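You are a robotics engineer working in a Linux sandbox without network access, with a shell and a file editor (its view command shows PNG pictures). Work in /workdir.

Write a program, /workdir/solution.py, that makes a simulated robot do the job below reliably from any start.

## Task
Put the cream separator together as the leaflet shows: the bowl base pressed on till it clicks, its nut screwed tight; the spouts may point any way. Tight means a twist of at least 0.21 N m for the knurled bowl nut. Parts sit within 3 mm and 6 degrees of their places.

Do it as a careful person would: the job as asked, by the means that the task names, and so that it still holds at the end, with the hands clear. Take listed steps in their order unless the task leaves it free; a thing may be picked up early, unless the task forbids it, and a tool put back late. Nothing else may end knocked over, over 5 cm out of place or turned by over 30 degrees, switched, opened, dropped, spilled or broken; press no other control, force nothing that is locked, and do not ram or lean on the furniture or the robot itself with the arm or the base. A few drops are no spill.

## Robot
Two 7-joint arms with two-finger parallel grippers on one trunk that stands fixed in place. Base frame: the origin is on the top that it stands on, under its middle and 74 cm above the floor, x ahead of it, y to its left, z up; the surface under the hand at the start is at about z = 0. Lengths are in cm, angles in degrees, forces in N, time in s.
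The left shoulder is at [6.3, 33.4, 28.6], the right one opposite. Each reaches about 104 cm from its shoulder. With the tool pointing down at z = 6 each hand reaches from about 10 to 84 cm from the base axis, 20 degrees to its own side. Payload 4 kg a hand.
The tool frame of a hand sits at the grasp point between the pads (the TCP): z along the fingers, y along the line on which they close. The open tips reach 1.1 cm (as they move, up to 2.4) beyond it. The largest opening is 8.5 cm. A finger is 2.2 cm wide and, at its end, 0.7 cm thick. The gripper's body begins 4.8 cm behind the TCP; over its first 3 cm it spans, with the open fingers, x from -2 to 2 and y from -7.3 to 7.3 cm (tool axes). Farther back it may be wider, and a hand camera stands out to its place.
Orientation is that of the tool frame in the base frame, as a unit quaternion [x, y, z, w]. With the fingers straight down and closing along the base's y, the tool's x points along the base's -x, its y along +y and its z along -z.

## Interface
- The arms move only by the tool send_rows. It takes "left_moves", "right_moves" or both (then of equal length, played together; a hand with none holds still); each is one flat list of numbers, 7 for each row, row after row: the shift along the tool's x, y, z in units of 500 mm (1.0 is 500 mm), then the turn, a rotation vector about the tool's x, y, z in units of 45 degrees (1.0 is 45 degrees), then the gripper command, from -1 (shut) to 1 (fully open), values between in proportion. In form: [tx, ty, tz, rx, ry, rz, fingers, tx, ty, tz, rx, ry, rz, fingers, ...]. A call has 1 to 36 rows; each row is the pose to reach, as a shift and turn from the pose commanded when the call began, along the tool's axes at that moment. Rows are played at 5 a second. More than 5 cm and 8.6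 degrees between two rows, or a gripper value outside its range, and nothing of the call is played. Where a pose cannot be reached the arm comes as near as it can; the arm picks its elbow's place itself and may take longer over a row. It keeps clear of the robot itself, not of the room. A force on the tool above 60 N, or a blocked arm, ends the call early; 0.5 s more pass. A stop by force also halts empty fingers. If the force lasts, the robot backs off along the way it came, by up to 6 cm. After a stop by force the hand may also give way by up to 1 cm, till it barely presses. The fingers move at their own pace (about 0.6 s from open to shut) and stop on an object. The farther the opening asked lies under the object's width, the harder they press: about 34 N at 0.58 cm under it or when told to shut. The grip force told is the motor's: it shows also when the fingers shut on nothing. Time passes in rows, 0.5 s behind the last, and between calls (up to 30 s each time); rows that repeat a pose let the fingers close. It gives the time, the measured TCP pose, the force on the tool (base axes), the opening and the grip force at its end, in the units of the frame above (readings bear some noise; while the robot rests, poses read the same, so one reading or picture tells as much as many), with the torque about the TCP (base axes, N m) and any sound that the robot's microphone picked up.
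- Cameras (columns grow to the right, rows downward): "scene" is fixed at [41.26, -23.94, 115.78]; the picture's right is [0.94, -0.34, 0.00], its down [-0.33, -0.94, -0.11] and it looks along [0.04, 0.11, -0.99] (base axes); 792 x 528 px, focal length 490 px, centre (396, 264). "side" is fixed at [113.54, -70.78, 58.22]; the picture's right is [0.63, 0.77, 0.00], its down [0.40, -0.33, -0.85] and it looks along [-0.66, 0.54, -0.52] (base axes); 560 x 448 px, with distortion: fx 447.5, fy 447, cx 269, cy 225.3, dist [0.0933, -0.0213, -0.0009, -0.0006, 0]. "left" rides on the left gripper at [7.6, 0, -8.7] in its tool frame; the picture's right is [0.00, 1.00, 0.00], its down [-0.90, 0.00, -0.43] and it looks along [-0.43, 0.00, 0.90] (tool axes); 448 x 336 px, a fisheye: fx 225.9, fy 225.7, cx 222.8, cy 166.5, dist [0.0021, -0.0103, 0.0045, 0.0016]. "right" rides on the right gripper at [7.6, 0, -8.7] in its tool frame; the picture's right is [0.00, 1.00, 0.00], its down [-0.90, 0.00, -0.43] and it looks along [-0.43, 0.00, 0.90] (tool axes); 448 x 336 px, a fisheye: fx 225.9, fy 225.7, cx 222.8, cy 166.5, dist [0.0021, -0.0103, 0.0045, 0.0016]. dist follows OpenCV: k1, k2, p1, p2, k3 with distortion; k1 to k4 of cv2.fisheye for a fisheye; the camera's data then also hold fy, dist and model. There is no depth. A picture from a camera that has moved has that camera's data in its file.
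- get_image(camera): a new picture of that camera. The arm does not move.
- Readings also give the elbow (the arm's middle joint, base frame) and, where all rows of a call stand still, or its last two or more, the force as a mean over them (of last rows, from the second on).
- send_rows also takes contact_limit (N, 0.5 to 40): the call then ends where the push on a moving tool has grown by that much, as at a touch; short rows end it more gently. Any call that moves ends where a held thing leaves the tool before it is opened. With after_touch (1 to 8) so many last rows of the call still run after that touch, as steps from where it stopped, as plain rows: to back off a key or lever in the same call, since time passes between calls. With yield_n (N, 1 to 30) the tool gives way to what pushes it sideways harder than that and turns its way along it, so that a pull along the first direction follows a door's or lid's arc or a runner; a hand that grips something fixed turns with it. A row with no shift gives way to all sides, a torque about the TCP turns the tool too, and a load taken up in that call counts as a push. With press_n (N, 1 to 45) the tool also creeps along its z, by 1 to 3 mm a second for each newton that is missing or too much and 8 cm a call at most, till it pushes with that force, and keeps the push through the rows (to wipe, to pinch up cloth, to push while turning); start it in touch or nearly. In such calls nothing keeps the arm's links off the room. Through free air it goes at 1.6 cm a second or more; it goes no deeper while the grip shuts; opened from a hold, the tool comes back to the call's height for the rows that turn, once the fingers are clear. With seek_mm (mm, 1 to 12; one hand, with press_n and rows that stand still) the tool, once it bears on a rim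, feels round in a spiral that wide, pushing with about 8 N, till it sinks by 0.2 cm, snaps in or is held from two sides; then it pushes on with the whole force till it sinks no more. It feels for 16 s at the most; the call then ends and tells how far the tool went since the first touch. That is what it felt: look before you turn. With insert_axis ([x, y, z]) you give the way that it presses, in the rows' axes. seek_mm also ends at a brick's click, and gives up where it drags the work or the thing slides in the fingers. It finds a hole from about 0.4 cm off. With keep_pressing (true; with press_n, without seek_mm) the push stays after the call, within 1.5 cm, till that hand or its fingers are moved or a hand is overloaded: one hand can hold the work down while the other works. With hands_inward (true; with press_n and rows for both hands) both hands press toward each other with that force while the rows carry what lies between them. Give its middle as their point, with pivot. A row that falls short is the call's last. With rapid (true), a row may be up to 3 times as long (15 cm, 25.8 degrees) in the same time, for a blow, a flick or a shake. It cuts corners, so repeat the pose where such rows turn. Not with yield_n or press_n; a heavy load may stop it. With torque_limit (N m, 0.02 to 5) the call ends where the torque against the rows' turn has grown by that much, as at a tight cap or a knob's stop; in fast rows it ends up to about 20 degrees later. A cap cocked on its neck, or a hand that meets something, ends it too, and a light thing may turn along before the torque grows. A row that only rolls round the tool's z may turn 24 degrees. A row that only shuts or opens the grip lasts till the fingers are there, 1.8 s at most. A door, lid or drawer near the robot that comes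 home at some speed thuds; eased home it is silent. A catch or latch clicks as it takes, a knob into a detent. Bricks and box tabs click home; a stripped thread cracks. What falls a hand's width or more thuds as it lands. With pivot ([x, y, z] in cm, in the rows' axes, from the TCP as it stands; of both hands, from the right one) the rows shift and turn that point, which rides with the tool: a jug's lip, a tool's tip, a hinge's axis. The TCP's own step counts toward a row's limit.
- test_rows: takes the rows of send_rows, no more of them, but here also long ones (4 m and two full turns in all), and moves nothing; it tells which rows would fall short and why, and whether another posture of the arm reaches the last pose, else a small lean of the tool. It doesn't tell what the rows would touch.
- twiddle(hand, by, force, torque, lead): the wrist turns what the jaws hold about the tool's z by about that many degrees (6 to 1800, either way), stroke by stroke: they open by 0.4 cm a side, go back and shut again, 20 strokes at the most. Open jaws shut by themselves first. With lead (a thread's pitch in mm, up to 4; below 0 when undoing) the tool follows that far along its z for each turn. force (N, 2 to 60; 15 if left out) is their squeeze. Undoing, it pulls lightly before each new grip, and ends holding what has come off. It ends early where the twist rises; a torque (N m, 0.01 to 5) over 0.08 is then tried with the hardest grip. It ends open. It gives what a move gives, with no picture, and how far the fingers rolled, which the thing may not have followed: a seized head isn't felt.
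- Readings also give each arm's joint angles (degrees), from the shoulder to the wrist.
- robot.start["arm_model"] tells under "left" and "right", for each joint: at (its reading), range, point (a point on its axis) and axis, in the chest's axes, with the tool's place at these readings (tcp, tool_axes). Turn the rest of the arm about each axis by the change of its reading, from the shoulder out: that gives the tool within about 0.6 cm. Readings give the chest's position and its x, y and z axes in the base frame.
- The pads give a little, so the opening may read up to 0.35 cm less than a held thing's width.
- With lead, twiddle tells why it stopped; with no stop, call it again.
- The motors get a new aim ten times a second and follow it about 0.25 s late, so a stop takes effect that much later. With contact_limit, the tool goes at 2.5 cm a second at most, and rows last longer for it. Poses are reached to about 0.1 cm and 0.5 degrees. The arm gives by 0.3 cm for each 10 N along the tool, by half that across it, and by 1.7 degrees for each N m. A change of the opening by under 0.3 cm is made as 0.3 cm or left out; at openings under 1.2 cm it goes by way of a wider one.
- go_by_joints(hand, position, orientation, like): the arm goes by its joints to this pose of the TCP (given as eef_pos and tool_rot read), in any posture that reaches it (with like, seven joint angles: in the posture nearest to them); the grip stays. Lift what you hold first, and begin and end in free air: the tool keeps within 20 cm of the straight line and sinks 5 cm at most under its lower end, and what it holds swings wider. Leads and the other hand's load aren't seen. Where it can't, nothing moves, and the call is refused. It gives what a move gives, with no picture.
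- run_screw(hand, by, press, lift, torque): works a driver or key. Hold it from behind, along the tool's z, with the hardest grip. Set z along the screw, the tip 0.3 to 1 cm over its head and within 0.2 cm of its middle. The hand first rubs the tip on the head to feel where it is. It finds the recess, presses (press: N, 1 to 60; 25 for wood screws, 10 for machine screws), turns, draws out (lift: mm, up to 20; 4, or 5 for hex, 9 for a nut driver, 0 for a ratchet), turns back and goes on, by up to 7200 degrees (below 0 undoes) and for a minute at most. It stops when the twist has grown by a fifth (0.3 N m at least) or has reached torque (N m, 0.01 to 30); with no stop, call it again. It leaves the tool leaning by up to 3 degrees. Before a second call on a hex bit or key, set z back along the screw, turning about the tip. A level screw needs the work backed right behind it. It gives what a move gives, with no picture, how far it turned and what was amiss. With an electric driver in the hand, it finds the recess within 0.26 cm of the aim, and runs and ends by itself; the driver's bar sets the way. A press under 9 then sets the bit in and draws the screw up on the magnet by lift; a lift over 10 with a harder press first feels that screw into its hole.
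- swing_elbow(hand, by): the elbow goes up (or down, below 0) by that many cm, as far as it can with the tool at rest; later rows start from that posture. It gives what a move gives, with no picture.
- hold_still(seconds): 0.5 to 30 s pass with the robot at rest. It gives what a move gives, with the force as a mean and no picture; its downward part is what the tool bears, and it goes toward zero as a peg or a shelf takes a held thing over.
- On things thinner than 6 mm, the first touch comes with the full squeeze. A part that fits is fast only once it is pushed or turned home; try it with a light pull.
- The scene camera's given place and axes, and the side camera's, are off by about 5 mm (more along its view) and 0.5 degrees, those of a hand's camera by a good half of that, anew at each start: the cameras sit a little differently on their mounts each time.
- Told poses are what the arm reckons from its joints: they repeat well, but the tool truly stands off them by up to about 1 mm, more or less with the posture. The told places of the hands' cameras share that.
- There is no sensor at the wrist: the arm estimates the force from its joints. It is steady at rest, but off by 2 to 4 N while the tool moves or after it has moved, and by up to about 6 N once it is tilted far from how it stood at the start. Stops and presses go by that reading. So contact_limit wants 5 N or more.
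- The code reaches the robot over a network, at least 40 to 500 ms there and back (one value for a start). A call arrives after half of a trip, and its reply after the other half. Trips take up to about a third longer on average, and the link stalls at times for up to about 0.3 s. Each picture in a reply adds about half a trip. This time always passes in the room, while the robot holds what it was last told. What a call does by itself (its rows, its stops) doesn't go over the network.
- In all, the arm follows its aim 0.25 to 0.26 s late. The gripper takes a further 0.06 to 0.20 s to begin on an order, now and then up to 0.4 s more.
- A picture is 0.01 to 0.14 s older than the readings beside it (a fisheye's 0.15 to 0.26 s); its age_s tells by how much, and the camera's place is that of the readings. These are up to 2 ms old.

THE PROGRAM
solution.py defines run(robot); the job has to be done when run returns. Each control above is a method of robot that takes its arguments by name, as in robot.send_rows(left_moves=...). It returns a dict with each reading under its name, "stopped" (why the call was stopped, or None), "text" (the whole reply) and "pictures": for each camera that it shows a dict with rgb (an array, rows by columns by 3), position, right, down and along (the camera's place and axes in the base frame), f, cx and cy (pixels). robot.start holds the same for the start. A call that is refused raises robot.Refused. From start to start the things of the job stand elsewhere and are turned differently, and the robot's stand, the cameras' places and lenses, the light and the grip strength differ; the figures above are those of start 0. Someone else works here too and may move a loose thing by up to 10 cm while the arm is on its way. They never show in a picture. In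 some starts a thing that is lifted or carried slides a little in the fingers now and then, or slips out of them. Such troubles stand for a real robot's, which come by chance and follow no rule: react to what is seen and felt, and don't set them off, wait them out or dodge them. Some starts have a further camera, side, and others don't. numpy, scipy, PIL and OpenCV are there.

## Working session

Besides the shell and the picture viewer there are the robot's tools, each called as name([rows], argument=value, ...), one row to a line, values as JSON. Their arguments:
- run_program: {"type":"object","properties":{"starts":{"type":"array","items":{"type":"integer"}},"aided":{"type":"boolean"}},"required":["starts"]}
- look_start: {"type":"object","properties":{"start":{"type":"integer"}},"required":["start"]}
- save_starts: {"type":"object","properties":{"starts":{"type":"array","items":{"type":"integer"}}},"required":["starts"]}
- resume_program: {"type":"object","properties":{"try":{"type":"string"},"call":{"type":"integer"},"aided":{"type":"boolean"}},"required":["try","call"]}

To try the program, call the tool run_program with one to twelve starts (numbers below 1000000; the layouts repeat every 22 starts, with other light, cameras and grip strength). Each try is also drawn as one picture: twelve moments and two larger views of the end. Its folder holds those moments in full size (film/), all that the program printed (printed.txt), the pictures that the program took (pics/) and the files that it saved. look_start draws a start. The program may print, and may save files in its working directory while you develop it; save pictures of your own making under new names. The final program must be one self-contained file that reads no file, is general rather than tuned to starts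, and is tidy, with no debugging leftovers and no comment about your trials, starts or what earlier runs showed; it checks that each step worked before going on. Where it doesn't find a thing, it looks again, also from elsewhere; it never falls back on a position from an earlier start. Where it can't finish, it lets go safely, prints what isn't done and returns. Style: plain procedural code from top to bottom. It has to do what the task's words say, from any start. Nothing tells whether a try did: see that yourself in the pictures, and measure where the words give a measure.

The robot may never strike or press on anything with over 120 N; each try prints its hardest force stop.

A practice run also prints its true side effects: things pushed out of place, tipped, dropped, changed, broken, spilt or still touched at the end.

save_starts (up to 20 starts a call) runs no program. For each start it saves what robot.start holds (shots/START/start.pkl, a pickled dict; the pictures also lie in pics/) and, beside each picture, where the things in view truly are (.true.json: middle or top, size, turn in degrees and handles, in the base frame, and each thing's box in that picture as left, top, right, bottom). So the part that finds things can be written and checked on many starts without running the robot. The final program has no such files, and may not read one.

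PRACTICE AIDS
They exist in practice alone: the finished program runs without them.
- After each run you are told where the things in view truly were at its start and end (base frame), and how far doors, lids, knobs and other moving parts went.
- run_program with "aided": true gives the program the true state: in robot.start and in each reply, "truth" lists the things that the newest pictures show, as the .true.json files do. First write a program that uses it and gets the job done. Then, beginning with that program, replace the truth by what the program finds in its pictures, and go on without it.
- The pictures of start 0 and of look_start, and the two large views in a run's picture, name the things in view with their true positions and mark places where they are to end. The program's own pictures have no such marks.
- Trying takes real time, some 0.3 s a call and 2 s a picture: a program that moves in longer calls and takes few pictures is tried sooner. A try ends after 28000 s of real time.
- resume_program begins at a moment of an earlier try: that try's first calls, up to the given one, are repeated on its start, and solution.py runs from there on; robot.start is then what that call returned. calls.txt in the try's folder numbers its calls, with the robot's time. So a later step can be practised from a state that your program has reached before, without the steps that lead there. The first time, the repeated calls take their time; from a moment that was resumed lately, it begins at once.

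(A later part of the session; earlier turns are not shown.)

```bash
cd /workdir; for s in 0 2 4; do ls -l --time-style=full-iso runs/012_start$s/{solution.py,printed.txt,v00*} | cut -c30-; done; awk '/checkpoint.*necked/,0' runs/012_start4/printed.txt | cut -c1-400 | head -120
```

```text
643 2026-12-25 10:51:30.814936479 +0000 runs/012_start0/printed.txt
085 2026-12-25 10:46:46.429468583 +0000 runs/012_start0/solution.py
442 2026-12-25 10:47:10.247579169 +0000 runs/012_start0/v004_scene_.pkl
766 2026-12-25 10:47:19.186925866 +0000 runs/012_start0/v006_left_cal.pkl
766 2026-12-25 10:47:26.075035049 +0000 runs/012_start0/v008_left_cal.pkl
440 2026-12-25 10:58:03.164700671 +0000 runs/012_start2/printed.txt
085 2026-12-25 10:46:41.610910556 +0000 runs/012_start2/solution.py
442 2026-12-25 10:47:03.308092825 +0000 runs/012_start2/v004_scene_.pkl
766 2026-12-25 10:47:13.311679760 +0000 runs/012_start2/v006_left_cal.pkl
766 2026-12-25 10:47:19.714250240 +0000 runs/012_start2/v008_left_cal.pkl
457 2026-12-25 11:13:10.290991289 +0000 runs/012_start4/printed.txt
085 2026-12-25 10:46:46.332576013 +0000 runs/012_start4/solution.py
442 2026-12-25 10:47:09.410165050 +0000 runs/012_start4/v004_scene_.pkl
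766 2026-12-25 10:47:18.206459591 +0000 runs/012_start4/v006_left_cal.pkl
766 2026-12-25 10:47:25.801798824 +0000 runs/012_start4/v008_left_cal.pkl
== checkpoint 245 ['necked disc']
  #246 t=414.1 r [ 76.47 -46.49  13.91 -10.33   7.96  -0.2 ] F [0.3, -1.6, -1.8] T [0.07, -0.15, -0.02] gap 5.28 0.0 
  #248 t=415.9 r [ 76.53 -46.45  10.85 -10.24   8.04   0.15] F [0.1, -0.2, -0.2] T [-0.11, -0.09, 0.06] gap 5.28 0.0 
  #250 t=417.4 r [ 76.55 -46.45  11.09 -10.24   8.04   0.15] F [0.7, -0.2, -1.8] T [-0.06, 0.0, 0.0] gap 5.28 0.0 
  #251 t=419.4 r [ 76.55 -46.44   8.65 -10.24   8.04   0.15] F [0.0, -0.8, 0.5] T [0.08, -0.13, 0.2] gap 5.28 0.0 
  #253 t=421.3 r [ 76.58 -46.42   8.71 -10.24   8.04   0.15] F [-0.1, -1.1, 0.2] T [0.05, -0.15, 0.17] gap 3.6 43.9 
   truth in tool bowl hood [-0.35  0.03  4.81] tilt 0 [76.9, -46.5, 3.9]
gripped hood [ 76.95 -46.53   0.  ] [ 76.92 -46.57   0.  ] 0.7830868113090516
  #255 t=423.2 r [ 76.59 -46.44  11.17 -10.24   8.04   0.15] F [-0.4, -0.2, -0.5] T [-0.09, -0.03, 0.08] gap 3.6 44.2 
  #256 t=428.1 r [ 42.78 -13.61  26.99  28.3    8.01   0.35] F [1.9, -0.9, -2.1] T [0.07, 0.1, 0.07] gap 3.6 44.1 
   truth in tool bowl hood [-0.3 -0.   4.9] tilt 0 [43.1, -13.4, 22.1]
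hold hood (array([-0.86,  0.11,  8.68]), array([ 0.14, -0.  , -0.99])) (array([-0.92,  0.08,  8.66]), array([ 0.15, -0.  , -0.99])) 0.7919388414628633
  #258 t=429.8 r [ 42.83 -13.61  26.24  28.19   8.02   0.35] F [0.4, 0.0, -1.0] T [-0.13, -0.06, 0.22] gap 3.6 44.2 
  #259 t=432.4 r [ 42.84 -13.59  22.62  28.3    8.01   0.35] F [-0.1, 0.5, -1.5] T [-0.17, -0.03, 0.12] gap 3.6 43.5 
  #260 t=435.0 r [ 42.8  -13.58  21.51  28.19   8.02   0.35] F [0.1, 2.0, 0.7] T [-0.37, -0.04, 0.13] gap 3.6 43.5 
  #261 t=437.7 r [ 42.79 -13.61  17.29  28.3    8.01   0.35] F [-1.7, -0.9, -2.0] T [0.12, -0.38, 0.13] gap 3.6 44.0 
  #262 t=440.2 r [ 42.84 -13.57  16.48  28.19   8.13   0.33] F [-0.2, -0.5, 1.1] T [-0.04, 0.02, 0.06] gap 3.6 44.0 ['stopped in row 9 (right hand): touch']
  #263 t=442.0 r [ 42.81 -13.56  16.47  28.2    8.1    0.21] F [-0.1, -0.4, 0.7] T [0.04, 0.06, 0.07] gap 3.6 43.8 ['stopped in row 5 (right hand): touch']
down hood (array([ 43.17, -13.45,   7.76]), array([-0., -0.,  1.])) seat 7.7
   truth in tool necked disc [-0.16  0.01  3.48] tilt 1 [43.1, -13.4, 13.0]
hold hood (array([-0.86,  0.11,  8.68]), array([ 0.14, -0.  , -0.99])) (array([-0.99,  0.16,  8.74]), array([ 0.15, -0.01, -0.99])) 0.38170672528893607
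  #265 t=444.0 r [ 42.82 -13.56  16.47  28.2    8.1    0.21] F [0.0, -0.3, 0.7] T [0.03, 0.03, 0.08] gap 5.2 0.1 
  #266 t=445.4 r [ 42.83 -13.6   20.16  28.2    8.1    0.21] F [-0.5, 1.7, 0.5] T [-0.25, -0.25, 0.05] gap 5.2 0.0 
placed hood [-0.08 -0.    7.64] [0.01 0.01 1.  ] 0.3893594656516516
== checkpoint 267 ['hood']
  #268 t=448.5 r [58.84 -6.18 11.97 27.41  0.03  0.11] F [0.0, 0.1, -0.8] T [-0.1, -0.01, 0.07] gap 4.33 0.0 
  #270 t=450.3 r [58.95 -6.28  4.35 27.41  0.03  0.11] F [-1.1, -1.1, -1.4] T [0.05, -0.19, 0.04] gap 4.33 0.1 
  #272 t=451.6 r [58.96 -6.29  4.4  27.41  0.14  0.08] F [-1.1, -1.2, -1.5] T [0.07, -0.18, 0.04] gap 4.33 0.0 
  #273 t=453.4 r [58.91 -6.23  2.62 27.29  0.03  0.11] F [-0.5, -1.2, 0.0] T [0.06, -0.21, 0.15] gap 4.33 0.1 
  #275 t=455.1 r [58.93 -6.22  2.67 27.29  0.14  0.08] F [-0.7, -1.2, 0.3] T [0.07, -0.21, 0.15] gap 2.6 43.4 
   truth in tool milk float [-5.97 -0.06  1.46] tilt 0 [53.6, -8.9, 1.2]
gripped nut [58.92 -6.28  0.  ] [58.94 -6.3   0.  ] 0.8777248393211619
  #277 t=457.1 r [58.93 -6.28  5.17 27.29  0.03  0.11] F [-1.4, 0.7, -1.1] T [-0.15, -0.26, -0.03] gap 2.6 43.8 
  #278 t=460.3 r [ 43.1  -13.41  20.81  28.24   0.19  -0.17] F [0.0, 0.1, -2.2] T [-0.04, -0.03, -0.01] gap 2.6 43.9 
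   truth in tool necked disc [-0.02 -0.03  7.81] tilt 1 [43.1, -13.4, 13.0]
hold nut (array([-0.03,  0.08,  2.67]), array([ 0., -0., -1.])) (array([-0.12,  0.11,  2.74]), array([ 0.05,  0.  , -1.  ])) 0.7647228537368672
  #280 t=461.9 r [ 43.13 -13.39  20.09  28.24   0.08  -0.14] F [0.7, 0.4, -1.1] T [-0.16, 0.04, -0.02] gap 2.6 44.0 
  #281 t=463.0 r [ 43.14 -13.42  19.42  28.24   0.08  -0.14] F [1.6, 1.7, -1.0] T [-0.2, 0.04, 0.08] gap 2.6 44.2 
  #282 t=464.7 r [ 43.14 -13.42  19.42  28.24   0.08  -0.14] F [0.9, 1.6, 1.3] T [-0.24, 0.07, 0.09] gap 2.6 44.2 ['stopped in row 5 (right hand): touch']
down nut (array([ 43.16, -13.51,  16.75]), array([-0.,  0.,  1.])) seat 15.5
   truth in tool necked disc [-0.04 -0.05  6.42] tilt 1 [43.1, -13.4, 13.0]
hold nut (array([-0.03,  0.08,  2.67]), array([ 0., -0., -1.])) (array([0.09, 0.11, 2.55]), array([ 0.02, -0.  , -1.  ])) 0.789679260496201
  #284 t=532.0 r [  43.21  -13.47   19.08 -192.06   -0.65    0.74] F [-1.3, 1.5, 0.6] T [-0.28, -0.28, 0.18] gap 3.88 0.0 ['fingers rolled: 940.0', 'strokes: 6']
   truth in tool necked disc [0.29 0.1  6.08] tilt 1 [43.0, -13.4, 13.0]
  #286 t=533.7 r [  43.21  -13.47   19.08 -192.06   -0.65    0.74] F [-1.3, 1.3, 0.7] T [-0.24, -0.28, 0.18] gap 4.28 0.0 
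  #287 t=534.8 r [  43.17  -13.5    20.19 -192.06   -0.65    0.74] F [0.2, 0.1, -1.5] T [-0.08, -0.12, -0.04] gap 4.28 0.0 
placed nut [ 0.04 -0.02 16.2 ] [-0.01  0.01  1.  ] 0.42235969897145503
== checkpoint 288 ['nut']
  #289 t=540.2 r [ 40.27   0.96  19.12 -37.09  -0.18   0.18] F [-0.8, 0.5, -1.3] T [-0.13, -0.38, 0.03] gap 2.0 0.0 
  #290 t=543.8 r [38.76  8.68 13.65 46.52  0.26  0.01] F [0.1, -0.4, 0.0] T [-0.09, -0.09, 0.08] gap 2.0 0.1 
  #292 t=545.6 r [38.9   8.65 10.67 46.52  0.26  0.01] F [0.9, 0.4, -0.3] T [-0.26, 0.09, 0.01] gap 2.0 0.0 
  #294 t=547.0 r [38.9   8.65 10.67 46.52  0.26  0.01] F [0.9, 0.4, -0.3] T [-0.25, 0.1, 0.01] gap 2.0 0.0 
  #295 t=549.1 r [38.84  8.62  7.84 46.52  0.15  0.06] F [-0.2, 1.9, -0.1] T [-0.39, -0.02, 0.23] gap 2.0 0.1 
  #297 t=551.0 r [38.85  8.63  7.87 46.52  0.26  0.01] F [-0.3, 2.0, 0.0] T [-0.35, -0.07, 0.25] gap 0.53 41.6 
   truth in tool skim milk spout [-0.02  8.48  4.17] tilt 0 [45.0, 2.8, 3.7]
gripped skim spout [42.78  4.9   0.  ] [42.82  4.87  0.  ] 0.7782911006184255
  #299 t=553.0 r [38.91  8.62 10.33 46.52  0.35  0.23] F [0.7, 0.4, -2.3] T [0.02, -0.03, -0.05] gap 0.53 41.0 
  #300 t=556.5 r [43.21 -8.07 26.1  -1.6   0.23  0.  ] F [-0.8, 1.4, -3.8] T [-0.22, -0.14, 0.01] gap 0.53 41.3 
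   truth in tool skim milk spout [-0.09  8.44  4.2 ] tilt 0 [42.9, -16.5, 21.9]
hold skim spout (array([-0.04,  5.47,  7.87]), array([ 0., -0., -1.])) (array([0.09, 5.32, 7.83]), array([ 0.  ,  0.01, -1.  ])) 0.7423691515295966
  #302 t=558.3 r [43.31 -8.01 25.41 -1.49  0.23  0.12] F [-0.6, 0.3, 0.2] T [0.01, -0.12, 0.03] gap 0.53 42.1 
  #303 t=563.0 r [43.27 -8.05 16.11 -1.49  0.23  0.  ] F [2.9, 1.5, -1.7] T [-0.2, 0.22, 0.17] gap 0.53 42.2 
  #304 t=565.6 r [43.32 -8.03 15.02 -1.49  0.23  0.  ] F [-0.4, 1.7, -1.0] T [-0.28, -0.02, 0.11] gap 0.53 42.2 
  #305 t=566.7 r [43.34 -8.08 14.26 -1.49  0.23  0.12] F [-0.1, 0.8, -0.5] T [-0.17, -0.08, 0.17] gap 0.53 41.9 
  #306 t=569.0 r [43.31 -8.05 13.78 -1.72  0.24 -0.45] F [-0.7, 1.5, 0.8] T [-0.27, -0.03, 0.21] gap 0.53 41.6 ['stopped in row 8 (right hand): touch']
  #307 t=570.7 r [43.32 -8.04 13.76 -1.72  0.24 -0.45] F [-1.3, 2.3, 0.9] T [-0.25, -0.08, 0.17] gap 0.53 41.8 ['stopped in row 5 (right hand): touch']
down skim spout (array([ 43.15, -13.57,   5.94]), array([0.  , 0.01, 1.  ])) seat 5.6
   truth in tool necked disc [-0.16  5.36  0.8 ] tilt 1 [43.0, -13.4, 13.0]
hold skim spout (array([-0.04,  5.47,  7.87]), array([ 0., -0., -1.])) (array([0.07, 5.36, 7.87]), array([-0.,  0., -1.])) 0.7440854401070747
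  #309 t=572.9 r [43.35 -7.77 13.87 -1.6   0.35 -0.22] F [0.3, 7.1, 1.3] T [-0.49, -0.06, 0.07] gap 1.93 0.0 
  #310 t=574.9 r [43.33 -8.06 20.21 -1.83  0.23  0.  ] F [0.2, 0.3, -1.9] T [-0.22, -0.02, 0.02] gap 2.0 0.0 
placed skim spout [0.05 0.04 5.71] [-0. -0.  1.] 0.7796804022366525
== checkpoint 311 ['skim spout']
  #312 t=578.6 r [22.97 19.66 11.99 66.9  -0.22 -0.13] F [-0.3, 1.4, 1.6] T [-0.32, -0.11, 0.11] gap 2.0 0.0 
  #314 t=580.5 r [23.68 20.75  7.99 66.84 -0.16 -0.03] F [-0.8, 1.3, 0.9] T [-0.23, -0.19, 0.14] gap 2.0 0.0 
  #316 t=581.9 r [23.67 20.75  8.03 66.49  0.13  0.19] F [-0.2, 2.4, -1.0] T [-0.36, -0.11, 0.03] gap 2.0 0.0 
  #317 t=584.2 r [23.65 20.76  4.53 66.49 -0.03  0.16] F [0.5, 0.1, 1.4] T [-0.06, 0.05, 0.17] gap 2.0 0.0 
  #319 t=586.0 r [23.65 20.76  4.59 66.49 -0.03  0.16] F [0.3, 0.1, 1.6] T [-0.08, 0.03, 0.15] gap 0.53 41.2 
   truth in tool cream spout [-1.05  8.26  2.17] tilt 0 [30.8, 16.5, 2.4]
gripped cream spout [28.61 18.58  0.  ] [28.65 18.55  0.  ] 0.6371762995022455
  #321 t=588.0 r [23.66 20.7   7.13 66.49  0.09  0.35] F [0.2, -1.8, -1.7] T [0.29, -0.02, 0.0] gap 0.53 42.0 
  #322 t=591.9 r [40.51 -8.71 22.76 28.49 -0.08  0.14] F [0.7, 1.0, -1.5] T [-0.09, 0.09, 0.03] gap 0.53 41.4 
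   truth in tool cream spout [-1.17  8.23  2.34] tilt 0 [43.4, -16.5, 20.4]
hold cream spout (array([-0.03,  5.48,  4.57]), array([-0., -0., -1.])) (array([-0.04,  5.47,  4.55]), array([ 0.,  0., -1.])) 0.525008754155566
  #324 t=593.7 r [40.52 -8.71 22.08 28.24 -0.17  0.28] F [1.1, 2.3, 0.9] T [-0.21, 0.17, 0.13] gap 0.53 41.6 
  #325 t=596.2 r [40.55 -8.78 18.33 28.24 -0.17  0.28] F [-0.7, 1.0, -1.0] T [-0.14, -0.08, 0.17] gap 0.53 41.9 
  #326 t=598.8 r [40.52 -8.69 17.28 28.24 -0.19  0.17] F [0.1, 0.7, -0.3] T [-0.05, -0.01, 0.1] gap 0.53 41.5 
  #327 t=600.9 r [40.6  -8.64 17.02 28.13  0.03  0.11] F [0.2, 0.4, 0.8] T [-0.09, -0.01, 0.09] gap 0.53 41.1 ['stopped in row 6 (right hand): touch']
  #328 t=602.6 r [40.57 -8.64 17.02 28.24  0.03  0.11] F [0.8, -0.8, -0.4] T [0.03, 0.03, 0.02] gap 0.53 41.1 ['stopped in row 4 (right hand): touch']
down cream spout (array([ 43.14, -13.47,  12.43]), array([-0.,  0.,  1.])) seat 12.45
   truth in tool necked disc [-0.11  5.35  4.01] tilt 1 [43.0, -13.4, 13.0]
hold cream spout (array([-0.03,  5.48,  4.57]), array([-0., -0., -1.])) (array([-0.02,  5.46,  4.54]), array([-0., -0., -1.])) 0.5552022484956919
  #330 t=604.8 r [40.57 -8.64 17.02 28.24 -0.08  0.14] F [0.8, -0.2, -0.7] T [-0.07, 0.07, 0.05] gap 2.0 0.0 
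  #331 t=606.1 r [40.51 -8.76 20.74 28.24  0.03  0.11] F [-0.5, 0.3, -0.4] T [-0.09, -0.25, 0.05] gap 2.0 0.1 
placed cream spout [ 0.    0.08 12.45] [ 0. -0.  1.] 0.6026206879972298
== checkpoint 332 ['cream spout']
  #333 t=609.1 r [30.65 -6.86 12.01 55.79 -0.05 -0.1 ] F [-0.8, 1.0, -0.9] T [-0.34, -0.24, 0.03] gap 2.0 0.1 
  #335 t=611.0 r [30.72 -6.92  6.58 55.79 -0.05 -0.1 ] F [-0.4, 1.1, 1.3] T [-0.32, -0.04, 0.14] gap 2.0 0.1 
  #337 t=612.4 r [30.62 -6.92  6.58 55.79 -0.05 -0.1 ] F [-0.9, 0.8, 0.8] T [-0.22, -0.12, 0.18] gap 2.0 0.0 
  #338 t=614.7 r [30.65 -6.97  3.6  55.79 -0.    0.  ] F [-0.2, 0.6, 0.6] T [-0.17, -0.15, 0.15] gap 2.0 0.0 
  #340 t=616.6 r [30.66 -6.96  3.64 55.79 -0.05 -0.1 ] F [-0.5, 0.2, 2.2] T [-0.2, -0.09, 0.13] gap 0.45 40.8 
   truth in tool float chamber [ 0.08 -5.33  1.93] tilt 0 [26.3, -3.9, 1.7]
gripped float chamber [26.2  -3.95  0.  ] [26.27 -4.04  0.  ] 0.8296337732564796
  #342 t=618.5 r [30.65 -6.93  6.14 55.79  0.15 -0.21] F [0.7, -0.8, -0.7] T [0.06, -0.03, -0.03] gap 0.45 40.9 
  #343 t=621.9 r [ 45.74 -18.2   22.26  28.49  -0.     0.  ] F [0.5, 0.3, -1.3] T [-0.26, -0.04, 0.16] gap 0.45 40.6 
   truth in tool float chamber [ 0.06 -5.43  1.96] tilt 0 [43.2, -13.4, 20.3]
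hold float chamber (array([-0.04, -5.28,  3.63]), array([-0.,  0., -1.])) (array([-0.01, -5.27,  3.57]), array([ 0.01,  0.  , -1.  ])) 0.860715684223923
  #345 t=623.4 r [ 45.73 -18.18  21.62  28.49  -0.     0.  ] F [-0.4, 0.0, 0.1] T [-0.19, -0.2, 0.27] gap 0.45 41.1 
  #346 t=624.3 r [ 45.75 -18.16  21.16  28.49   0.11  -0.03] F [-1.3, -0.3, 0.9] T [-0.09, -0.31, 0.24] gap 0.45 41.0 
  #347 t=626.8 r [ 45.72 -18.2   20.33  28.6    0.11   0.44] F [0.4, -0.7, 5.3] T [0.06, 0.17, 0.22] gap 0.45 40.6 
  #348 t=628.0 r [ 45.75 -18.22  20.27  28.71   0.17   0.67] F [-0.6, -1.4, 9.2] T [0.24, 0.25, 0.27] gap 0.45 40.7 
down float chamber (array([ 43.17, -13.57,  16.7 ]), array([ 0.  , -0.01,  1.  ])) seat 16.7
   truth in tool float chamber [ 0.03 -5.34  1.83] tilt 2 [43.2, -13.5, 18.5]
hold float chamber (array([-0.04, -5.28,  3.63]), array([-0.,  0., -1.])) (array([-0.05, -5.32,  3.5 ]), array([ 0.01,  0.02, -1.  ])) 0.813843213027177
  #350 t=630.5 r [ 45.74 -18.23  20.3   28.71   0.17   0.67] F [1.3, -0.9, 1.7] T [0.03, 0.12, 0.2] gap 2.0 0.0 
  #351 t=631.8 r [ 45.66 -18.15  23.56  28.24   0.06   0.22] F [-0.3, 1.9, -0.8] T [-0.35, -0.11, -0.01] gap 2.0 0.0 
placed float chamber [-0.   -0.04 16.77] [0.01 0.   1.  ] 0.8473870880014001
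== checkpoint 352 ['float chamber']
  #353 t=635.4 r [53.6  -9.   11.98 42.45  0.07 -0.15] F [-0.5, 0.9, 0.2] T [-0.15, -0.31, 0.13] gap 3.0 0.0 
  #355 t=638.8 r [53.69 -9.13  5.46 12.29 -0.11  0.01] F [2.4, -1.4, -1.0] T [0.13, 0.26, 0.22] gap 3.0 0.0 
```

```bash
cd /workdir; awk '/checkpoint/,0' runs/012_start2/printed.txt | cut -c1-260 | head -100
```

```text
== checkpoint 37 ['housing']
  #38 t=96.0 r [ 40.4  -57.62  41.97 -34.66   0.22   0.07] F [1.4, 0.1, -1.6] T [0.05, 0.1, 0.03] gap 8.51 0.1 
  #39 t=101.2 l [ 21.54 -21.85  18.82 -13.33  -0.27   0.31] F [-0.4, 1.8, -0.9] T [-0.19, -0.11, 0.01] gap 2.83 0.1 ['left hand out of reach, approached as far as the arm can: row 23 (row 23: the arm would meet the other arm; short by 3.4 cm and 2.0 degrees)']
  #41 t=102.5 l [ 21.57 -21.86  18.83 -13.21  -0.24   0.09] F [-1.1, 1.9, -1.4] T [-0.26, -0.22, 0.03] gap 2.83 0.0 ['left hand out of reach, approached as far as the arm can: row 1 (row 1: the arm would meet the other arm; short by 1.7 cm and 1.0 degrees)']
  #43 t=103.7 l [ 21.57 -21.85  18.82 -13.21  -0.24   0.09] F [-1.1, 1.9, -1.4] T [-0.25, -0.2, 0.02] gap 2.83 0.1 ['left hand out of reach, approached as far as the arm can: row 1 (row 1: the arm would meet the other arm; short by 1.7 cm and 1.0 degrees)']
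  #44 t=108.9 l [ 21.71 -21.92   7.92 -13.21  -0.14   0.21] F [0.0, 1.8, -2.1] T [-0.25, -0.17, 0.12] gap 2.83 0.0 
  #46 t=110.6 l [ 21.7  -21.93   7.92 -13.21  -0.24   0.09] F [0.0, 1.9, -2.1] T [-0.25, -0.14, 0.13] gap 0.0 21.9 
   truth in tool float chamber [  2.23 -10.71   6.23] tilt 0 [26.3, -12.0, 1.7]
gripped base [ 19.23 -30.41   0.  ] [ 19.24 -30.4    0.  ] 0.8415756697320802
  #48 t=112.2 l [ 21.64 -21.98  10.47 -13.21  -0.24   0.09] F [0.5, -0.1, -2.4] T [0.31, -0.1, -0.09] gap 0.0 21.9 
  #49 t=115.7 l [ 44.01 -21.33  16.66 -62.77  -0.08   0.35] F [-0.8, 1.7, -1.6] T [0.0, -0.24, -0.02] gap 0.0 22.5 
   truth in tool skim milk spout [-4.3  -8.43 13.02] tilt 0 [49.6, -13.6, 3.7]
hold base (array([-0.43,  8.82,  7.91]), array([-0., -0., -1.])) (array([ 2.15,  8.79, 10.79]), array([-0.33, -0.  , -0.94])) 0.20755708004831372
  #51 t=117.3 l [ 44.02 -21.3   15.99 -62.77  -0.08   0.35] F [0.0, -0.1, 0.2] T [0.32, -0.14, 0.19] gap 0.0 21.9 
  #52 t=118.3 l [ 44.03 -21.31  15.49 -62.77  -0.08   0.35] F [-1.4, -0.2, 0.6] T [0.26, -0.34, 0.24] gap 0.0 22.1 
  #53 t=120.7 l [ 44.08 -21.32  14.4  -62.77  -0.08   0.35] F [0.6, -0.1, -0.4] T [0.15, -0.01, 0.24] gap 0.0 21.6 
  #54 t=122.1 l [ 44.09 -21.33  14.09 -62.77  -0.02   0.26] F [0.9, 0.4, 0.2] T [0.02, 0.04, 0.25] gap 0.0 21.4 
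down base (array([ 36.08, -24.97,   6.14]), array([-0.,  0.,  1.])) seat 6.45
  #55 t=125.8 l [ 44.1  -21.28   6.05 -62.77  -0.02   0.26] F [0.4, -1.3, -1.6] T [0.31, 0.01, -0.01] gap 0.0 21.4 
pressed base (array([ 36.09, -24.92,  -1.9 ]), array([-0.,  0.,  1.])) seat 6.45
   truth in tool skim milk spout [-4.31 -8.39  2.39] tilt 0 [49.6, -13.6, 3.7]
hold base (array([-0.43,  8.82,  7.91]), array([-0., -0., -1.])) (array([-0.31,  8.86,  7.99]), array([-0., -0., -1.])) 0.12652711352461887
  #57 t=127.7 l [ 44.15 -21.26   6.02 -62.77  -0.04   0.51] F [2.5, 2.1, -2.1] T [0.05, -0.06, -0.18] gap 2.8 0.1 
  #58 t=130.3 l [ 44.07 -21.32  20.16 -62.77  -0.02   0.26] F [-1.3, 0.5, -1.4] T [0.39, -0.39, -0.1] gap 2.8 0.1 
placed base [-0.05  0.12  7.7 ] [0.   0.01 1.  ] 0.1647283235436189
== checkpoint 59 ['base']
  #60 t=137.6 l [40.65 57.69 41.83 34.91 -0.1  -0.33] F [-1.2, -0.6, -1.3] T [0.34, -0.32, -0.12] gap 2.8 0.0 
  #61 t=140.4 r [ 30.4  -44.74  12.24 -24.82  -0.06  -0.25] F [0.8, -0.2, 1.6] T [0.08, 0.0, -0.03] gap 3.53 0.0 
  #63 t=141.8 r [ 30.27 -44.89   9.19 -25.29  -0.27   0.17] F [2.3, -2.0, -0.2] T [0.12, 0.2, 0.07] gap 3.53 0.1 
  #65 t=142.9 r [ 30.29 -44.89   9.21 -25.29  -0.27   0.17] F [2.3, -1.9, -0.2] T [0.1, 0.19, 0.07] gap 3.53 0.1 
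  #66 t=145.2 r [ 30.32 -44.84   5.79 -25.29  -0.25   0.06] F [1.1, -0.7, -1.8] T [0.23, -0.03, 0.1] gap 3.53 0.1 
  #68 t=146.9 r [ 30.34 -44.83   5.81 -25.29  -0.06  -0.25] F [0.8, -0.6, -0.6] T [0.03, -0.17, -0.03] gap 1.99 29.4 
   truth in tool bowl distributor [-0.05 -0.02  2.81] tilt 0 [30.3, -44.8, 3.0]
gripped distributor [ 30.3  -44.87   0.  ] [ 30.3  -44.93   0.  ] 0.7190617350701154
  #70 t=148.6 r [ 30.34 -44.83   8.37 -25.29  -0.06  -0.25] F [2.0, 1.0, -2.9] T [-0.16, 0.02, -0.17] gap 1.99 29.9 
  #71 t=151.8 r [ 35.89 -24.98  23.99  15.63  -0.     0.  ] F [2.0, -0.6, -2.4] T [0.08, 0.22, -0.12] gap 1.99 30.0 
   truth in tool bowl distributor [-0.09 -0.    2.79] tilt 0 [35.8, -25.0, 21.2]
hold distributor (array([0.01, 0.09, 5.81]), array([-0.,  0., -1.])) (array([0.11, 0.03, 5.59]), array([ 0.,  0., -1.])) 0.7344134054974255
  #73 t=153.2 r [ 35.98 -24.98  23.31  15.51  -0.     0.  ] F [1.8, -0.3, -0.7] T [0.17, -0.01, 0.07] gap 1.99 30.2 
  #74 t=154.8 r [ 35.99 -24.97  21.58  15.51  -0.     0.  ] F [1.8, -1.0, -0.8] T [0.05, 0.32, 0.02] gap 1.99 29.7 
  #75 t=157.3 r [ 36.01 -24.98  20.54  15.51  -0.     0.  ] F [1.7, 0.2, 0.2] T [-0.09, 0.23, 0.1] gap 1.99 29.4 
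  #76 t=160.7 r [ 35.95 -25.    14.34  15.51  -0.     0.  ] F [2.8, -1.0, -1.4] T [0.15, 0.23, 0.13] gap 1.99 29.9 
  #77 t=163.1 r [ 36.01 -25.    13.11  15.51  -0.     0.  ] F [1.6, -0.7, -1.5] T [0.01, -0.04, 0.03] gap 1.99 29.9 
down distributor (array([ 36.04, -25.08,   7.3 ]), array([ 0., -0.,  1.])) seat 7.7
   truth in tool bowl distributor [-0.01 -0.    2.81] tilt 0 [36.0, -25.0, 10.3]
hold distributor (array([0.01, 0.09, 5.81]), array([-0.,  0., -1.])) (array([0.  , 0.07, 5.56]), array([ 0.02, -0.  , -1.  ])) 0.7293540226757639
  #79 t=164.8 r [ 36.01 -24.99  13.13  15.51  -0.     0.  ] F [1.6, -0.7, -0.7] T [0.02, -0.06, 0.02] gap 3.53 0.1 
  #80 t=166.7 r [ 35.93 -25.03  20.17  15.51  -0.     0.  ] F [1.9, -2.0, -0.7] T [0.01, 0.18, -0.01] gap 3.53 0.1 
placed distributor [0.06 0.16 6.41] [-0.02  0.04  1.  ] 0.5740825849823875
== checkpoint 81 ['distributor']
  #82 t=169.6 r [ 49.34 -40.42  12.05  50.93  -0.1   -0.21] F [0.4, -0.4, -2.0] T [-0.04, 0.0, 0.09] gap 6.8 0.0 
  #84 t=171.2 r [ 49.28 -40.41   7.78  50.93  -0.1   -0.21] F [1.6, -0.9, -1.8] T [0.03, 0.21, 0.02] gap 6.8 0.0 
  #86 t=172.4 r [ 49.29 -40.39   7.81  50.93  -0.1   -0.21] F [1.6, -0.9, -1.7] T [0.03, 0.22, 0.04] gap 6.8 0.0 
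  #87 t=174.8 r [ 49.32 -40.35   4.14  50.93  -0.1   -0.21] F [0.4, -0.3, -0.8] T [0.11, -0.11, 0.09] gap 6.8 0.0 
  #89 t=177.2 r [ 49.32 -40.35   4.18  50.93  -0.1   -0.21] F [0.4, -0.2, -0.8] T [0.07, -0.09, 0.11] gap 5.57 29.7 
   truth in tool bowl disc [ 0.03 -0.05  0.58] tilt 1 [49.3, -40.3, 3.6]
gripped disc [ 49.29 -40.36   2.62] [ 49.28 -40.4    2.62] 0.8381339118894586
  #91 t=178.8 r [ 49.3  -40.36   6.71  50.93  -0.1   -0.21] F [1.2, -1.9, -2.4] T [0.31, 0.23, -0.1] gap 5.57 29.8 
  #92 t=182.1 r [ 36.02 -25.08  19.77  15.98  -0.03  -0.23] F [2.8, 0.9, -2.3] T [-0.12, 0.28, -0.03] gap 5.57 30.0 
   truth in tool bowl disc [ 0.   -0.08  0.57] tilt 1 [36.0, -25.0, 19.2]
hold disc (array([-0.06, -0.  ,  1.56]), array([-0.,  0., -1.])) (array([-0.06,  0.04,  1.56]), array([ 0.01, -0.  , -1.  ])) 0.8462981148426721
  #94 t=183.3 r [ 36.11 -25.1   19.06  15.87  -0.03  -0.23] F [2.4, 0.0, -1.1] T [-0.18, 0.29, -0.01] gap 5.57 29.9 
  #95 t=185.2 r [ 36.1  -25.07  16.88  15.98  -0.03  -0.23] F [1.3, 0.0, -0.6] T [0.0, 0.02, 0.2] gap 5.57 29.8 
  #96 t=187.7 r [ 36.05 -25.1   15.78  15.87  -0.03  -0.23] F [2.0, -0.2, 0.0] T [-0.11, 0.16, -0.14] gap 5.57 30.0 
  #97 t=190.3 r [ 36.08 -25.02  12.59  15.98  -0.03  -0.23] F [1.5, -0.3, 1.2] T [0.06, 0.0, -0.02] gap 5.57 29.8 ['stopped in row 9 (right hand): touch']
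  #98 t=191.8 r [ 36.08 -25.03  12.59  15.98  -0.03  -0.23] F [0.9, -0.3, 0.9] T [0.09, 0.16, 0.04] gap 5.57 29.6 ['stopped in row 4 (right hand): touch']
down disc (array([ 36.02, -25.05,  11.03]), array([-0.,  0.,  1.])) seat 7.95
   truth in tool bowl disc [ 0.03 -0.03  0.59] tilt 1 [36.1, -25.0, 12.0]
hold disc (array([-0.06, -0.  ,  1.56]), array([-0.,  0., -1.])) (array([-0.07,  0.02,  1.59]), array([ 0.01,  0.  , -1.  ])) 0.8449207205790521
  #100 t=193.5 r [ 36.09 -25.03  12.59  15.98  -0.03  -0.23] F [1.3, -0.6, 0.0] T [0.07, 0.15, 0.03] gap 6.8 0.0 
  #101 t=195.4 r [ 36.05 -25.08  20.15  15.98  -0.03  -0.23] F [0.5, 0.7, -2.5] T [-0.02, -0.01, -0.06] gap 6.8 0.1 
placed disc [ 0.09 -0.34  9.67] [-0.  0.  1.] 0.4716493096396076
== checkpoint 102 ['disc']
  #103 t=199.0 r [ 41.68 -47.99  11.95 -52.1   -0.21  -0.1 ] F [2.0, 0.7, -0.1] T [-0.23, 0.11, -0.13] gap 6.8 0.1 
  #105 t=200.6 r [ 41.65 -47.87   7.69 -52.1   -0.21  -0.1 ] F [0.8, -0.9, -2.2] T [0.16, 0.0, 0.06] gap 6.8 0.1 
  #107 t=201.8 r [ 41.77 -47.87   7.74 -51.95  -0.1   -0.05] F [1.0, -1.1, -2.4] T [0.2, 0.04, -0.05] gap 6.8 0.0 
  #108 t=204.2 r [ 41.76 -47.91   4.08 -52.1   -0.1   -0.05] F [1.5, 1.8, -1.0] T [-0.22, 0.1, -0.04] gap 6.8 0.0 
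  #110 t=205.7 r [ 41.76 -47.91   4.11 -51.95  -0.1   -0.05] F [1.4, 1.7, -0.8] T [-0.23, 0.09, -0.03] gap 5.57 29.2 
   truth in tool bowl disc [-0.12 -0.02  0.51] tilt 0 [41.7, -47.8, 3.6]
gripped disc [ 41.71 -47.89   2.62] [ 41.66 -47.84   2.62] 0.8376594124644323
  #112 t=207.3 r [ 41.72 -47.92   6.61 -51.95  -0.1   -0.05] F [1.6, 1.2, -0.4] T [-0.2, -0.03, -0.1] gap 5.57 29.6 
  #113 t=211.2 r [ 36.02 -25.01  19.59  15.87  -0.11   0.02] F [4.9, -0.4, 0.0] T [0.07, 0.48, 0.06] gap 5.57 29.3 
   truth in tool bowl disc [-0.11 -0.04  0.59] tilt 0 [35.9, -25.0, 19.0]
hold disc (array([-0.11,  0.03,  1.49]), array([-0.,  0., -1.])) (array([-0.19,  0.04,  1.56]), array([ 0., -0., -1.])) 0.8906348437463315
  #115 t=212.4 r [ 36.09 -25.    18.88  15.74  -0.11   0.02] F [4.3, 0.5, 1.2] T [-0.15, 0.62, 0.04] gap 5.57 29.9 
  #116 t=214.2 r [ 36.14 -25.08  16.81  15.74  -0.11   0.02] F [1.4, -0.2, 0.3] T [0.11, -0.09, -0.08] gap 5.57 29.7 
  #117 t=216.7 r [ 36.09 -25.04  15.7   15.74  -0.11   0.02] F [0.9, -1.0, 1.0] T [0.15, -0.18, 0.1] gap 5.57 30.0 
  #118 t=219.0 r [ 36.16 -24.97  13.12  15.74  -0.11   0.02] F [1.0, 0.6, 0.4] T [-0.02, 0.04, -0.13] gap 5.57 29.0 ['stopped in row 9 (right hand): touch']
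  #119 t=220.4 r [ 36.13 -25.    13.13  15.74  -0.11   0.02] F [1.6, 0.8, 0.3] T [-0.08, 0.13, 0.08] gap 5.57 29.7 ['stopped in row 4 (right hand): touch']
down disc (array([ 36.03, -25.06,  11.64]), array([ 0., -0.,  1.])) seat 8.45
   truth in tool bowl disc [-0.12 -0.04  0.53] tilt 0 [36.0, -25.0, 12.6]
hold disc (array([-0.11,  0.03,  1.49]), array([-0.,  0., -1.])) (array([-0.18,  0.03,  1.54]), array([-0.01, -0.  , -1.  ])) 0.9095510655334875
  #121 t=221.9 r [ 36.14 -25.01  13.12  15.74  -0.11   0.02] F [1.8, 0.4, -0.5] T [-0.13, 0.11, 0.08] gap 6.83 0.4 
  #122 t=223.7 r [ 36.05 -25.03  20.14  15.74  -0.1    0.13] F [2.1, 0.4, -1.2] T [-0.12, 0.24, -0.13] gap 6.83 0.1 
placed disc [-0.27  0.3   8.99] [ 0.   -0.01  1.  ] 0.4697430061719592
== checkpoint 123 ['disc']
  #124 t=227.3 r [ 49.29 -47.97  12.02 -48.41  -0.     0.  ] F [1.9, -0.1, 0.5] T [0.02, 0.21, -0.02] gap 6.83 0.0 
  #126 t=228.9 r [ 49.31 -47.96   7.78 -48.41  -0.05   0.1 ] F [1.8, -0.6, 1.1] T [0.09, 0.15, -0.14] gap 6.83 0.0 
  #128 t=230.1 r [ 49.31 -47.95   7.79 -48.41  -0.05   0.1 ] F [1.8, -0.6, 1.1] T [0.09, 0.15, -0.14] gap 6.83 0.1 
  #129 t=232.5 r [ 49.33 -47.92   4.14 -48.41  -0.     0.  ] F [2.0, 1.4, 0.1] T [-0.43, 0.16, -0.03] gap 6.83 0.0 
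```

```bash
cd /workdir; ls; ls dev runs tmp; cat dev/build.sh; cat dev/p1_head.py
```

```text
dev
pics
runs
shots
solution.py
start0
tmp
dev:
build.sh
cam.py
devlib.py
e1.py
e2.py
e3.py
fit0.py
geo.py
instr.py
lib0.py
p1_head.py
p2_vision.py
p3_motion.py
p4_finding.py
p5_job.py
rep_det.py
sift_cal.py
test_det.py

runs:
003_start3
004_start3
005_start3
006_start1
006_start3
007_start3
008_start3
009_start3
010_start3
011_start3
012_start0
012_start2
012_start4

tmp:
a.txt
b.txt
c.png
c2.png
c3.png
cal005.pkl
cal007.pkl
cal1.py
col.py
crop.py
det_0.pkl
det_20.pkl
m.png
m.py
m0.png
m1.png
m2.png
m3.png
mont.py
side.py
t.py
truth.py
xy005.pkl
#!/bin/sh
cd /workdir; cat dev/p[0-9]_*.py dev/instr.py dev/$1 > solution.py; python3 -c "import ast;ast.parse(open('/workdir/solution.py').read())"
"""Assemble the cream separator in the leaflet's order. Lengths in cm, angles in degrees.

Every part is a solid of revolution. Its pose is a pair (foot, axis): the middle of its
underside and the unit vector along which it stands.
"""
import cv2
import numpy as np
from scipy import ndimage
from scipy.optimize import least_squares
from scipy.spatial.transform import Rotation

UP = np.array([0.0, 0.0, 1.0])
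HANDS = ("left", "right")

# outline: half the cross-section as (radius, height); rings: the edges that show in a
# picture, the plainest from above first; paint: (radius, height, colour) on the surface.
SHAPES = {
    "housing": dict(
        outline=[(0, 0), (7.6, 0), (7.6, .6), (6.8, .6), (5.6, 5.6), (5.13, 5.6), (5.13, 6),
                 (.8, 6), (.8, 6.3), (.4, 6.3), (.4, 7.2), (0, 7.2)],
        rings=[(5.13, 5.97), (7.6, .6), (.8, 6.2)],
        paint=[(2.5, 6, "steel"), (4.5, 6, "steel"), (6.2, 3.1, "red"), (7.1, .6, "red")]),
    "base": dict(
        outline=[(0, 0), (3.8, 0), (3.8, 1.65), (3.53, 1.65), (3.53, 1.25), (.6, 1.25),
                 (.6, 10.1), (0, 10.2)],
        rings=[(3.83, 1.65), (3.11, 1.28), (3.53, 1.62), (.58, 1.15), (.55, 10.08)],
        paint=[(1.5, 1.25, "steel"), (2.5, 1.25, "steel"), (3.3, 1.28, "gasket")]),
    "distributor": dict(
        outline=[(.68, 1.2), (2.3, 0), (2.6, 0), (2.6, .33), (1.15, 1.4), (.95, 1.4), (.95, 6),
                 (.68, 6)],
        rings=[(2.59, .33), (.68, 6.05), (.95, 5.97)],
        paint=[(1.6, 1.07, "brass"), (2.2, .63, "brass"), (.95, 3.5, "brass"), (.2, 6, "dark")]),
    "disc": dict(
        outline=[(1.07, 1.6), (2.55, 0), (2.8, 0), (2.8, .32), (1.39, 1.72), (1.39, 1.93),
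                 (1.07, 1.93)],
        rings=[(2.81, .32), (1.07, 1.93), (1.39, 1.93)],
        paint=[(1.8, 1.31, "steel"), (2.4, .72, "steel")]),
    "necked disc": dict(
        outline=[(1.03, 1.6), (2.55, 0), (2.8, 0), (2.8, .35), (1.28, 1.75), (1.28, 3.4),
                 (1.03, 3.4)],
        rings=[(2.8, .35), (1.02, 3.45), (1.3, 1.74), (1.26, 3.37)],
        paint=[(1.7, 1.36, "copper"), (2.4, .72, "copper")]),
    "hood": dict(
        outline=[(.71, 7.3), (1.5, 7.3), (1.5, 5.8), (3.1, 4.1), (3.1, 0), (3.4, 0), (3.4, 4.18),
                 (1.79, 6), (1.79, 7.8), (.71, 7.8)],
        rings=[(3.41, 4.18), (.72, 7.83), (1.79, 7.75), (1.79, 6), (3.4, .05)],
        paint=[(1.25, 7.8, "steel"), (2.4, 5.31, "steel"), (3, 4.63, "steel"), (.2, 7.8, "dark")]),
    "nut": dict(
        outline=[(.68, 0), (1.35, 0), (1.35, 1.2), (.68, 1.2)],
        rings=[(1.33, 1.16), (.69, 1.23), (1.36, .06)],
        paint=[(1.02, 1.2, "brass"), (.2, 1.2, "dark")]),
    "skim spout": dict(
        outline=[(5.2, 0), (5.6, 0), (5.6, 7.4), (5.2, 7.4), (5.2, 4.7), (4, 4.95), (4, 4.35),
                 (5.2, 4.2)],
        rings=[(5.62, 7.37), (5.18, 7.32), (4.03, 4.37), (5.6, .05)],
        paint=[(5.4, 7.4, "blue"), (4.6, 4.83, "blue"), (5.6, 3, "blue")]),
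    "cream spout": dict(
        outline=[(2.62, .8), (4.8, .6), (4.8, 0), (5.1, 0), (5.1, .55), (5.62, .55), (5.62, 4.8),
                 (5.2, 4.8), (5.2, 1.05), (2.62, 1.1)],
        rings=[(5.63, 4.75), (2.63, 1.1), (5.18, 4.7), (5.63, .55)],
        paint=[(3.2, 1.09, "yellow"), (4.4, 1.07, "yellow"), (5.4, 4.8, "yellow")]),
    "float chamber": dict(
        outline=[(.35, 0), (5.1, 0), (5.1, .55), (5.62, .55), (5.62, 3.4), (5.2, 3.4), (5.2, .82),
                 (2.92, .82), (2.92, 1.45), (2.6, 1.45), (2.6, .82), (.35, .82)],
        rings=[(5.63, 3.35), (2.94, 1.45), (.37, .8), (5.18, 3.3), (5.63, .55)],
        paint=[(1.6, .82, "steel"), (4, .82, "steel"), (5.4, 3.4, "steel")]),
    "float": dict(
        outline=[(0, 0), (2.2, 0), (2.4, .25), (2.4, 1.15), (.68, 1.36), (.68, 2.3), (0, 2.3)],
        rings=[(2.41, 1.15), (.68, 2.28), (.68, 1.37), (2.39, .25)],
        paint=[(.3, 2.3, "red"), (1.2, 1.3, "red"), (2, 1.2, "red")]),
    "tank": dict(
        outline=[(.62, 0), (5.1, 0), (5.1, .55), (6, .55), (7.5, 3.4), (8.25, 7.1), (7.95, 7.1),
                 (7.2, 3.5), (5.7, .88), (1.2, .88), (1.2, 2), (.62, 2)],
        rings=[(8.25, 7.03), (1.21, 1.98), (.64, 1.98), (1.2, .88), (5.7, .88)],
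        paint=[(.92, 2, "brass"), (3, .88, "steel"), (5, .88, "steel"), (7.55, 5.2, "steel")]),
    "tap plug": dict(
        outline=[(0, 0), (.5, 0), (.5, 1.15), (1.02, 1.15), (1.02, 1.65), (.58, 2), (.58, 5.47),
                 (1.07, 5.47), (1.07, 7.05), (.8, 7.33), (0, 7.33)],
        rings=[(1.09, 7.06), (1.06, 5.47), (.8, 7.36), (1.01, 1.66), (.58, 2)],
        paint=[(.4, 7.33, "slate"), (1.07, 6.2, "slate"), (.58, 3, "brass"), (.58, 4.5, "brass")]),
    "pipe": dict(outline=[(0, 0), (1.5, 0), (1.5, 6.8), (0, 6.8)]),
    "post": dict(outline=[(0, 0), (7, 0), (7, 39), (0, 39)]),
}
PIPE_HEIGHT = {"skim spout": 5.3, "cream spout": 2}
RACK_HEIGHT = {"disc": 2.62, "tap plug": 1.4}

# Colours as stretches (from, to, width) in log(R/G), log(G/B), with grey at the origin.
WOOD = np.array([.115, .14])
COLOURS = {
    "wood": ((.11, .12), (.12, .21), .045),
    "steel": ((-.02, -.03), (.025, .04), .045),
    "slate": ((-.04, -.07), (.02, .02), .05),
    "brass": ((.14, .34), (.36, 1.3), .07),
    "yellow": ((.11, .36), (.2, 1.1), .07),
    "copper": ((.36, .29), (.85, 1), .11),
    "red": ((.35, .05), (1.4, .35), .13),
    "gasket": ((.17, .01), (.8, .15), .08),
    "blue": ((-.16, -.11), (-1.2, -.6), .11),
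}

# width: what the jaws hold; tips: the fingertips' height over the part's foot; wall: the radius
# at which a wide part is held by its wall; seat: the foot's height in the finished separator;
# entry: the foot's height where the part first meets a close fit.
PARTS = {
    "base": dict(width=1.2, tips=5.5, seat=6.45, entry=7.2),
    "distributor": dict(width=1.9, tips=3.4, seat=7.7, entry=15.5),
    "disc": dict(width=5.6, tips=-.45, seat=7.95, entry=15),
    "necked disc": dict(width=2.55, tips=1.95, seat=11.4, entry=15),
    "hood": dict(width=3.6, tips=6.25, seat=7.7, entry=13.5),
    "nut": dict(width=2.7, tips=.3, seat=15.5, entry=16.5),
    "skim spout": dict(width=.4, tips=5.4, wall=5.4, seat=5.6, entry=8),
    "cream spout": dict(width=.4, tips=2.2, wall=5.4, seat=12.45, entry=13.5),
    "float chamber": dict(width=.4, tips=1.2, wall=5.4, seat=16.7, entry=17.3),
    "float": dict(width=1.35, tips=1.55, seat=17.5, entry=18.2),
    "tank": dict(width=2.4, tips=1.12, seat=19.55, entry=20.2),
    "tap plug": dict(width=2.15, tips=5.3, seat=20.4, entry=21.6),
}
DISCS, DISC_PITCH = 7, .5
CAMERA = np.array([7.6, 0, -8.7])
FULL_OPENING = 8.5
WHOLE_TABLE = (0, 95, -95, 95)
ORDER = ["base", "distributor", *["disc"] * DISCS, "necked disc", "hood", "nut", "skim spout",
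         "cream spout", "float chamber", "float", "tank", "tap plug"]
```

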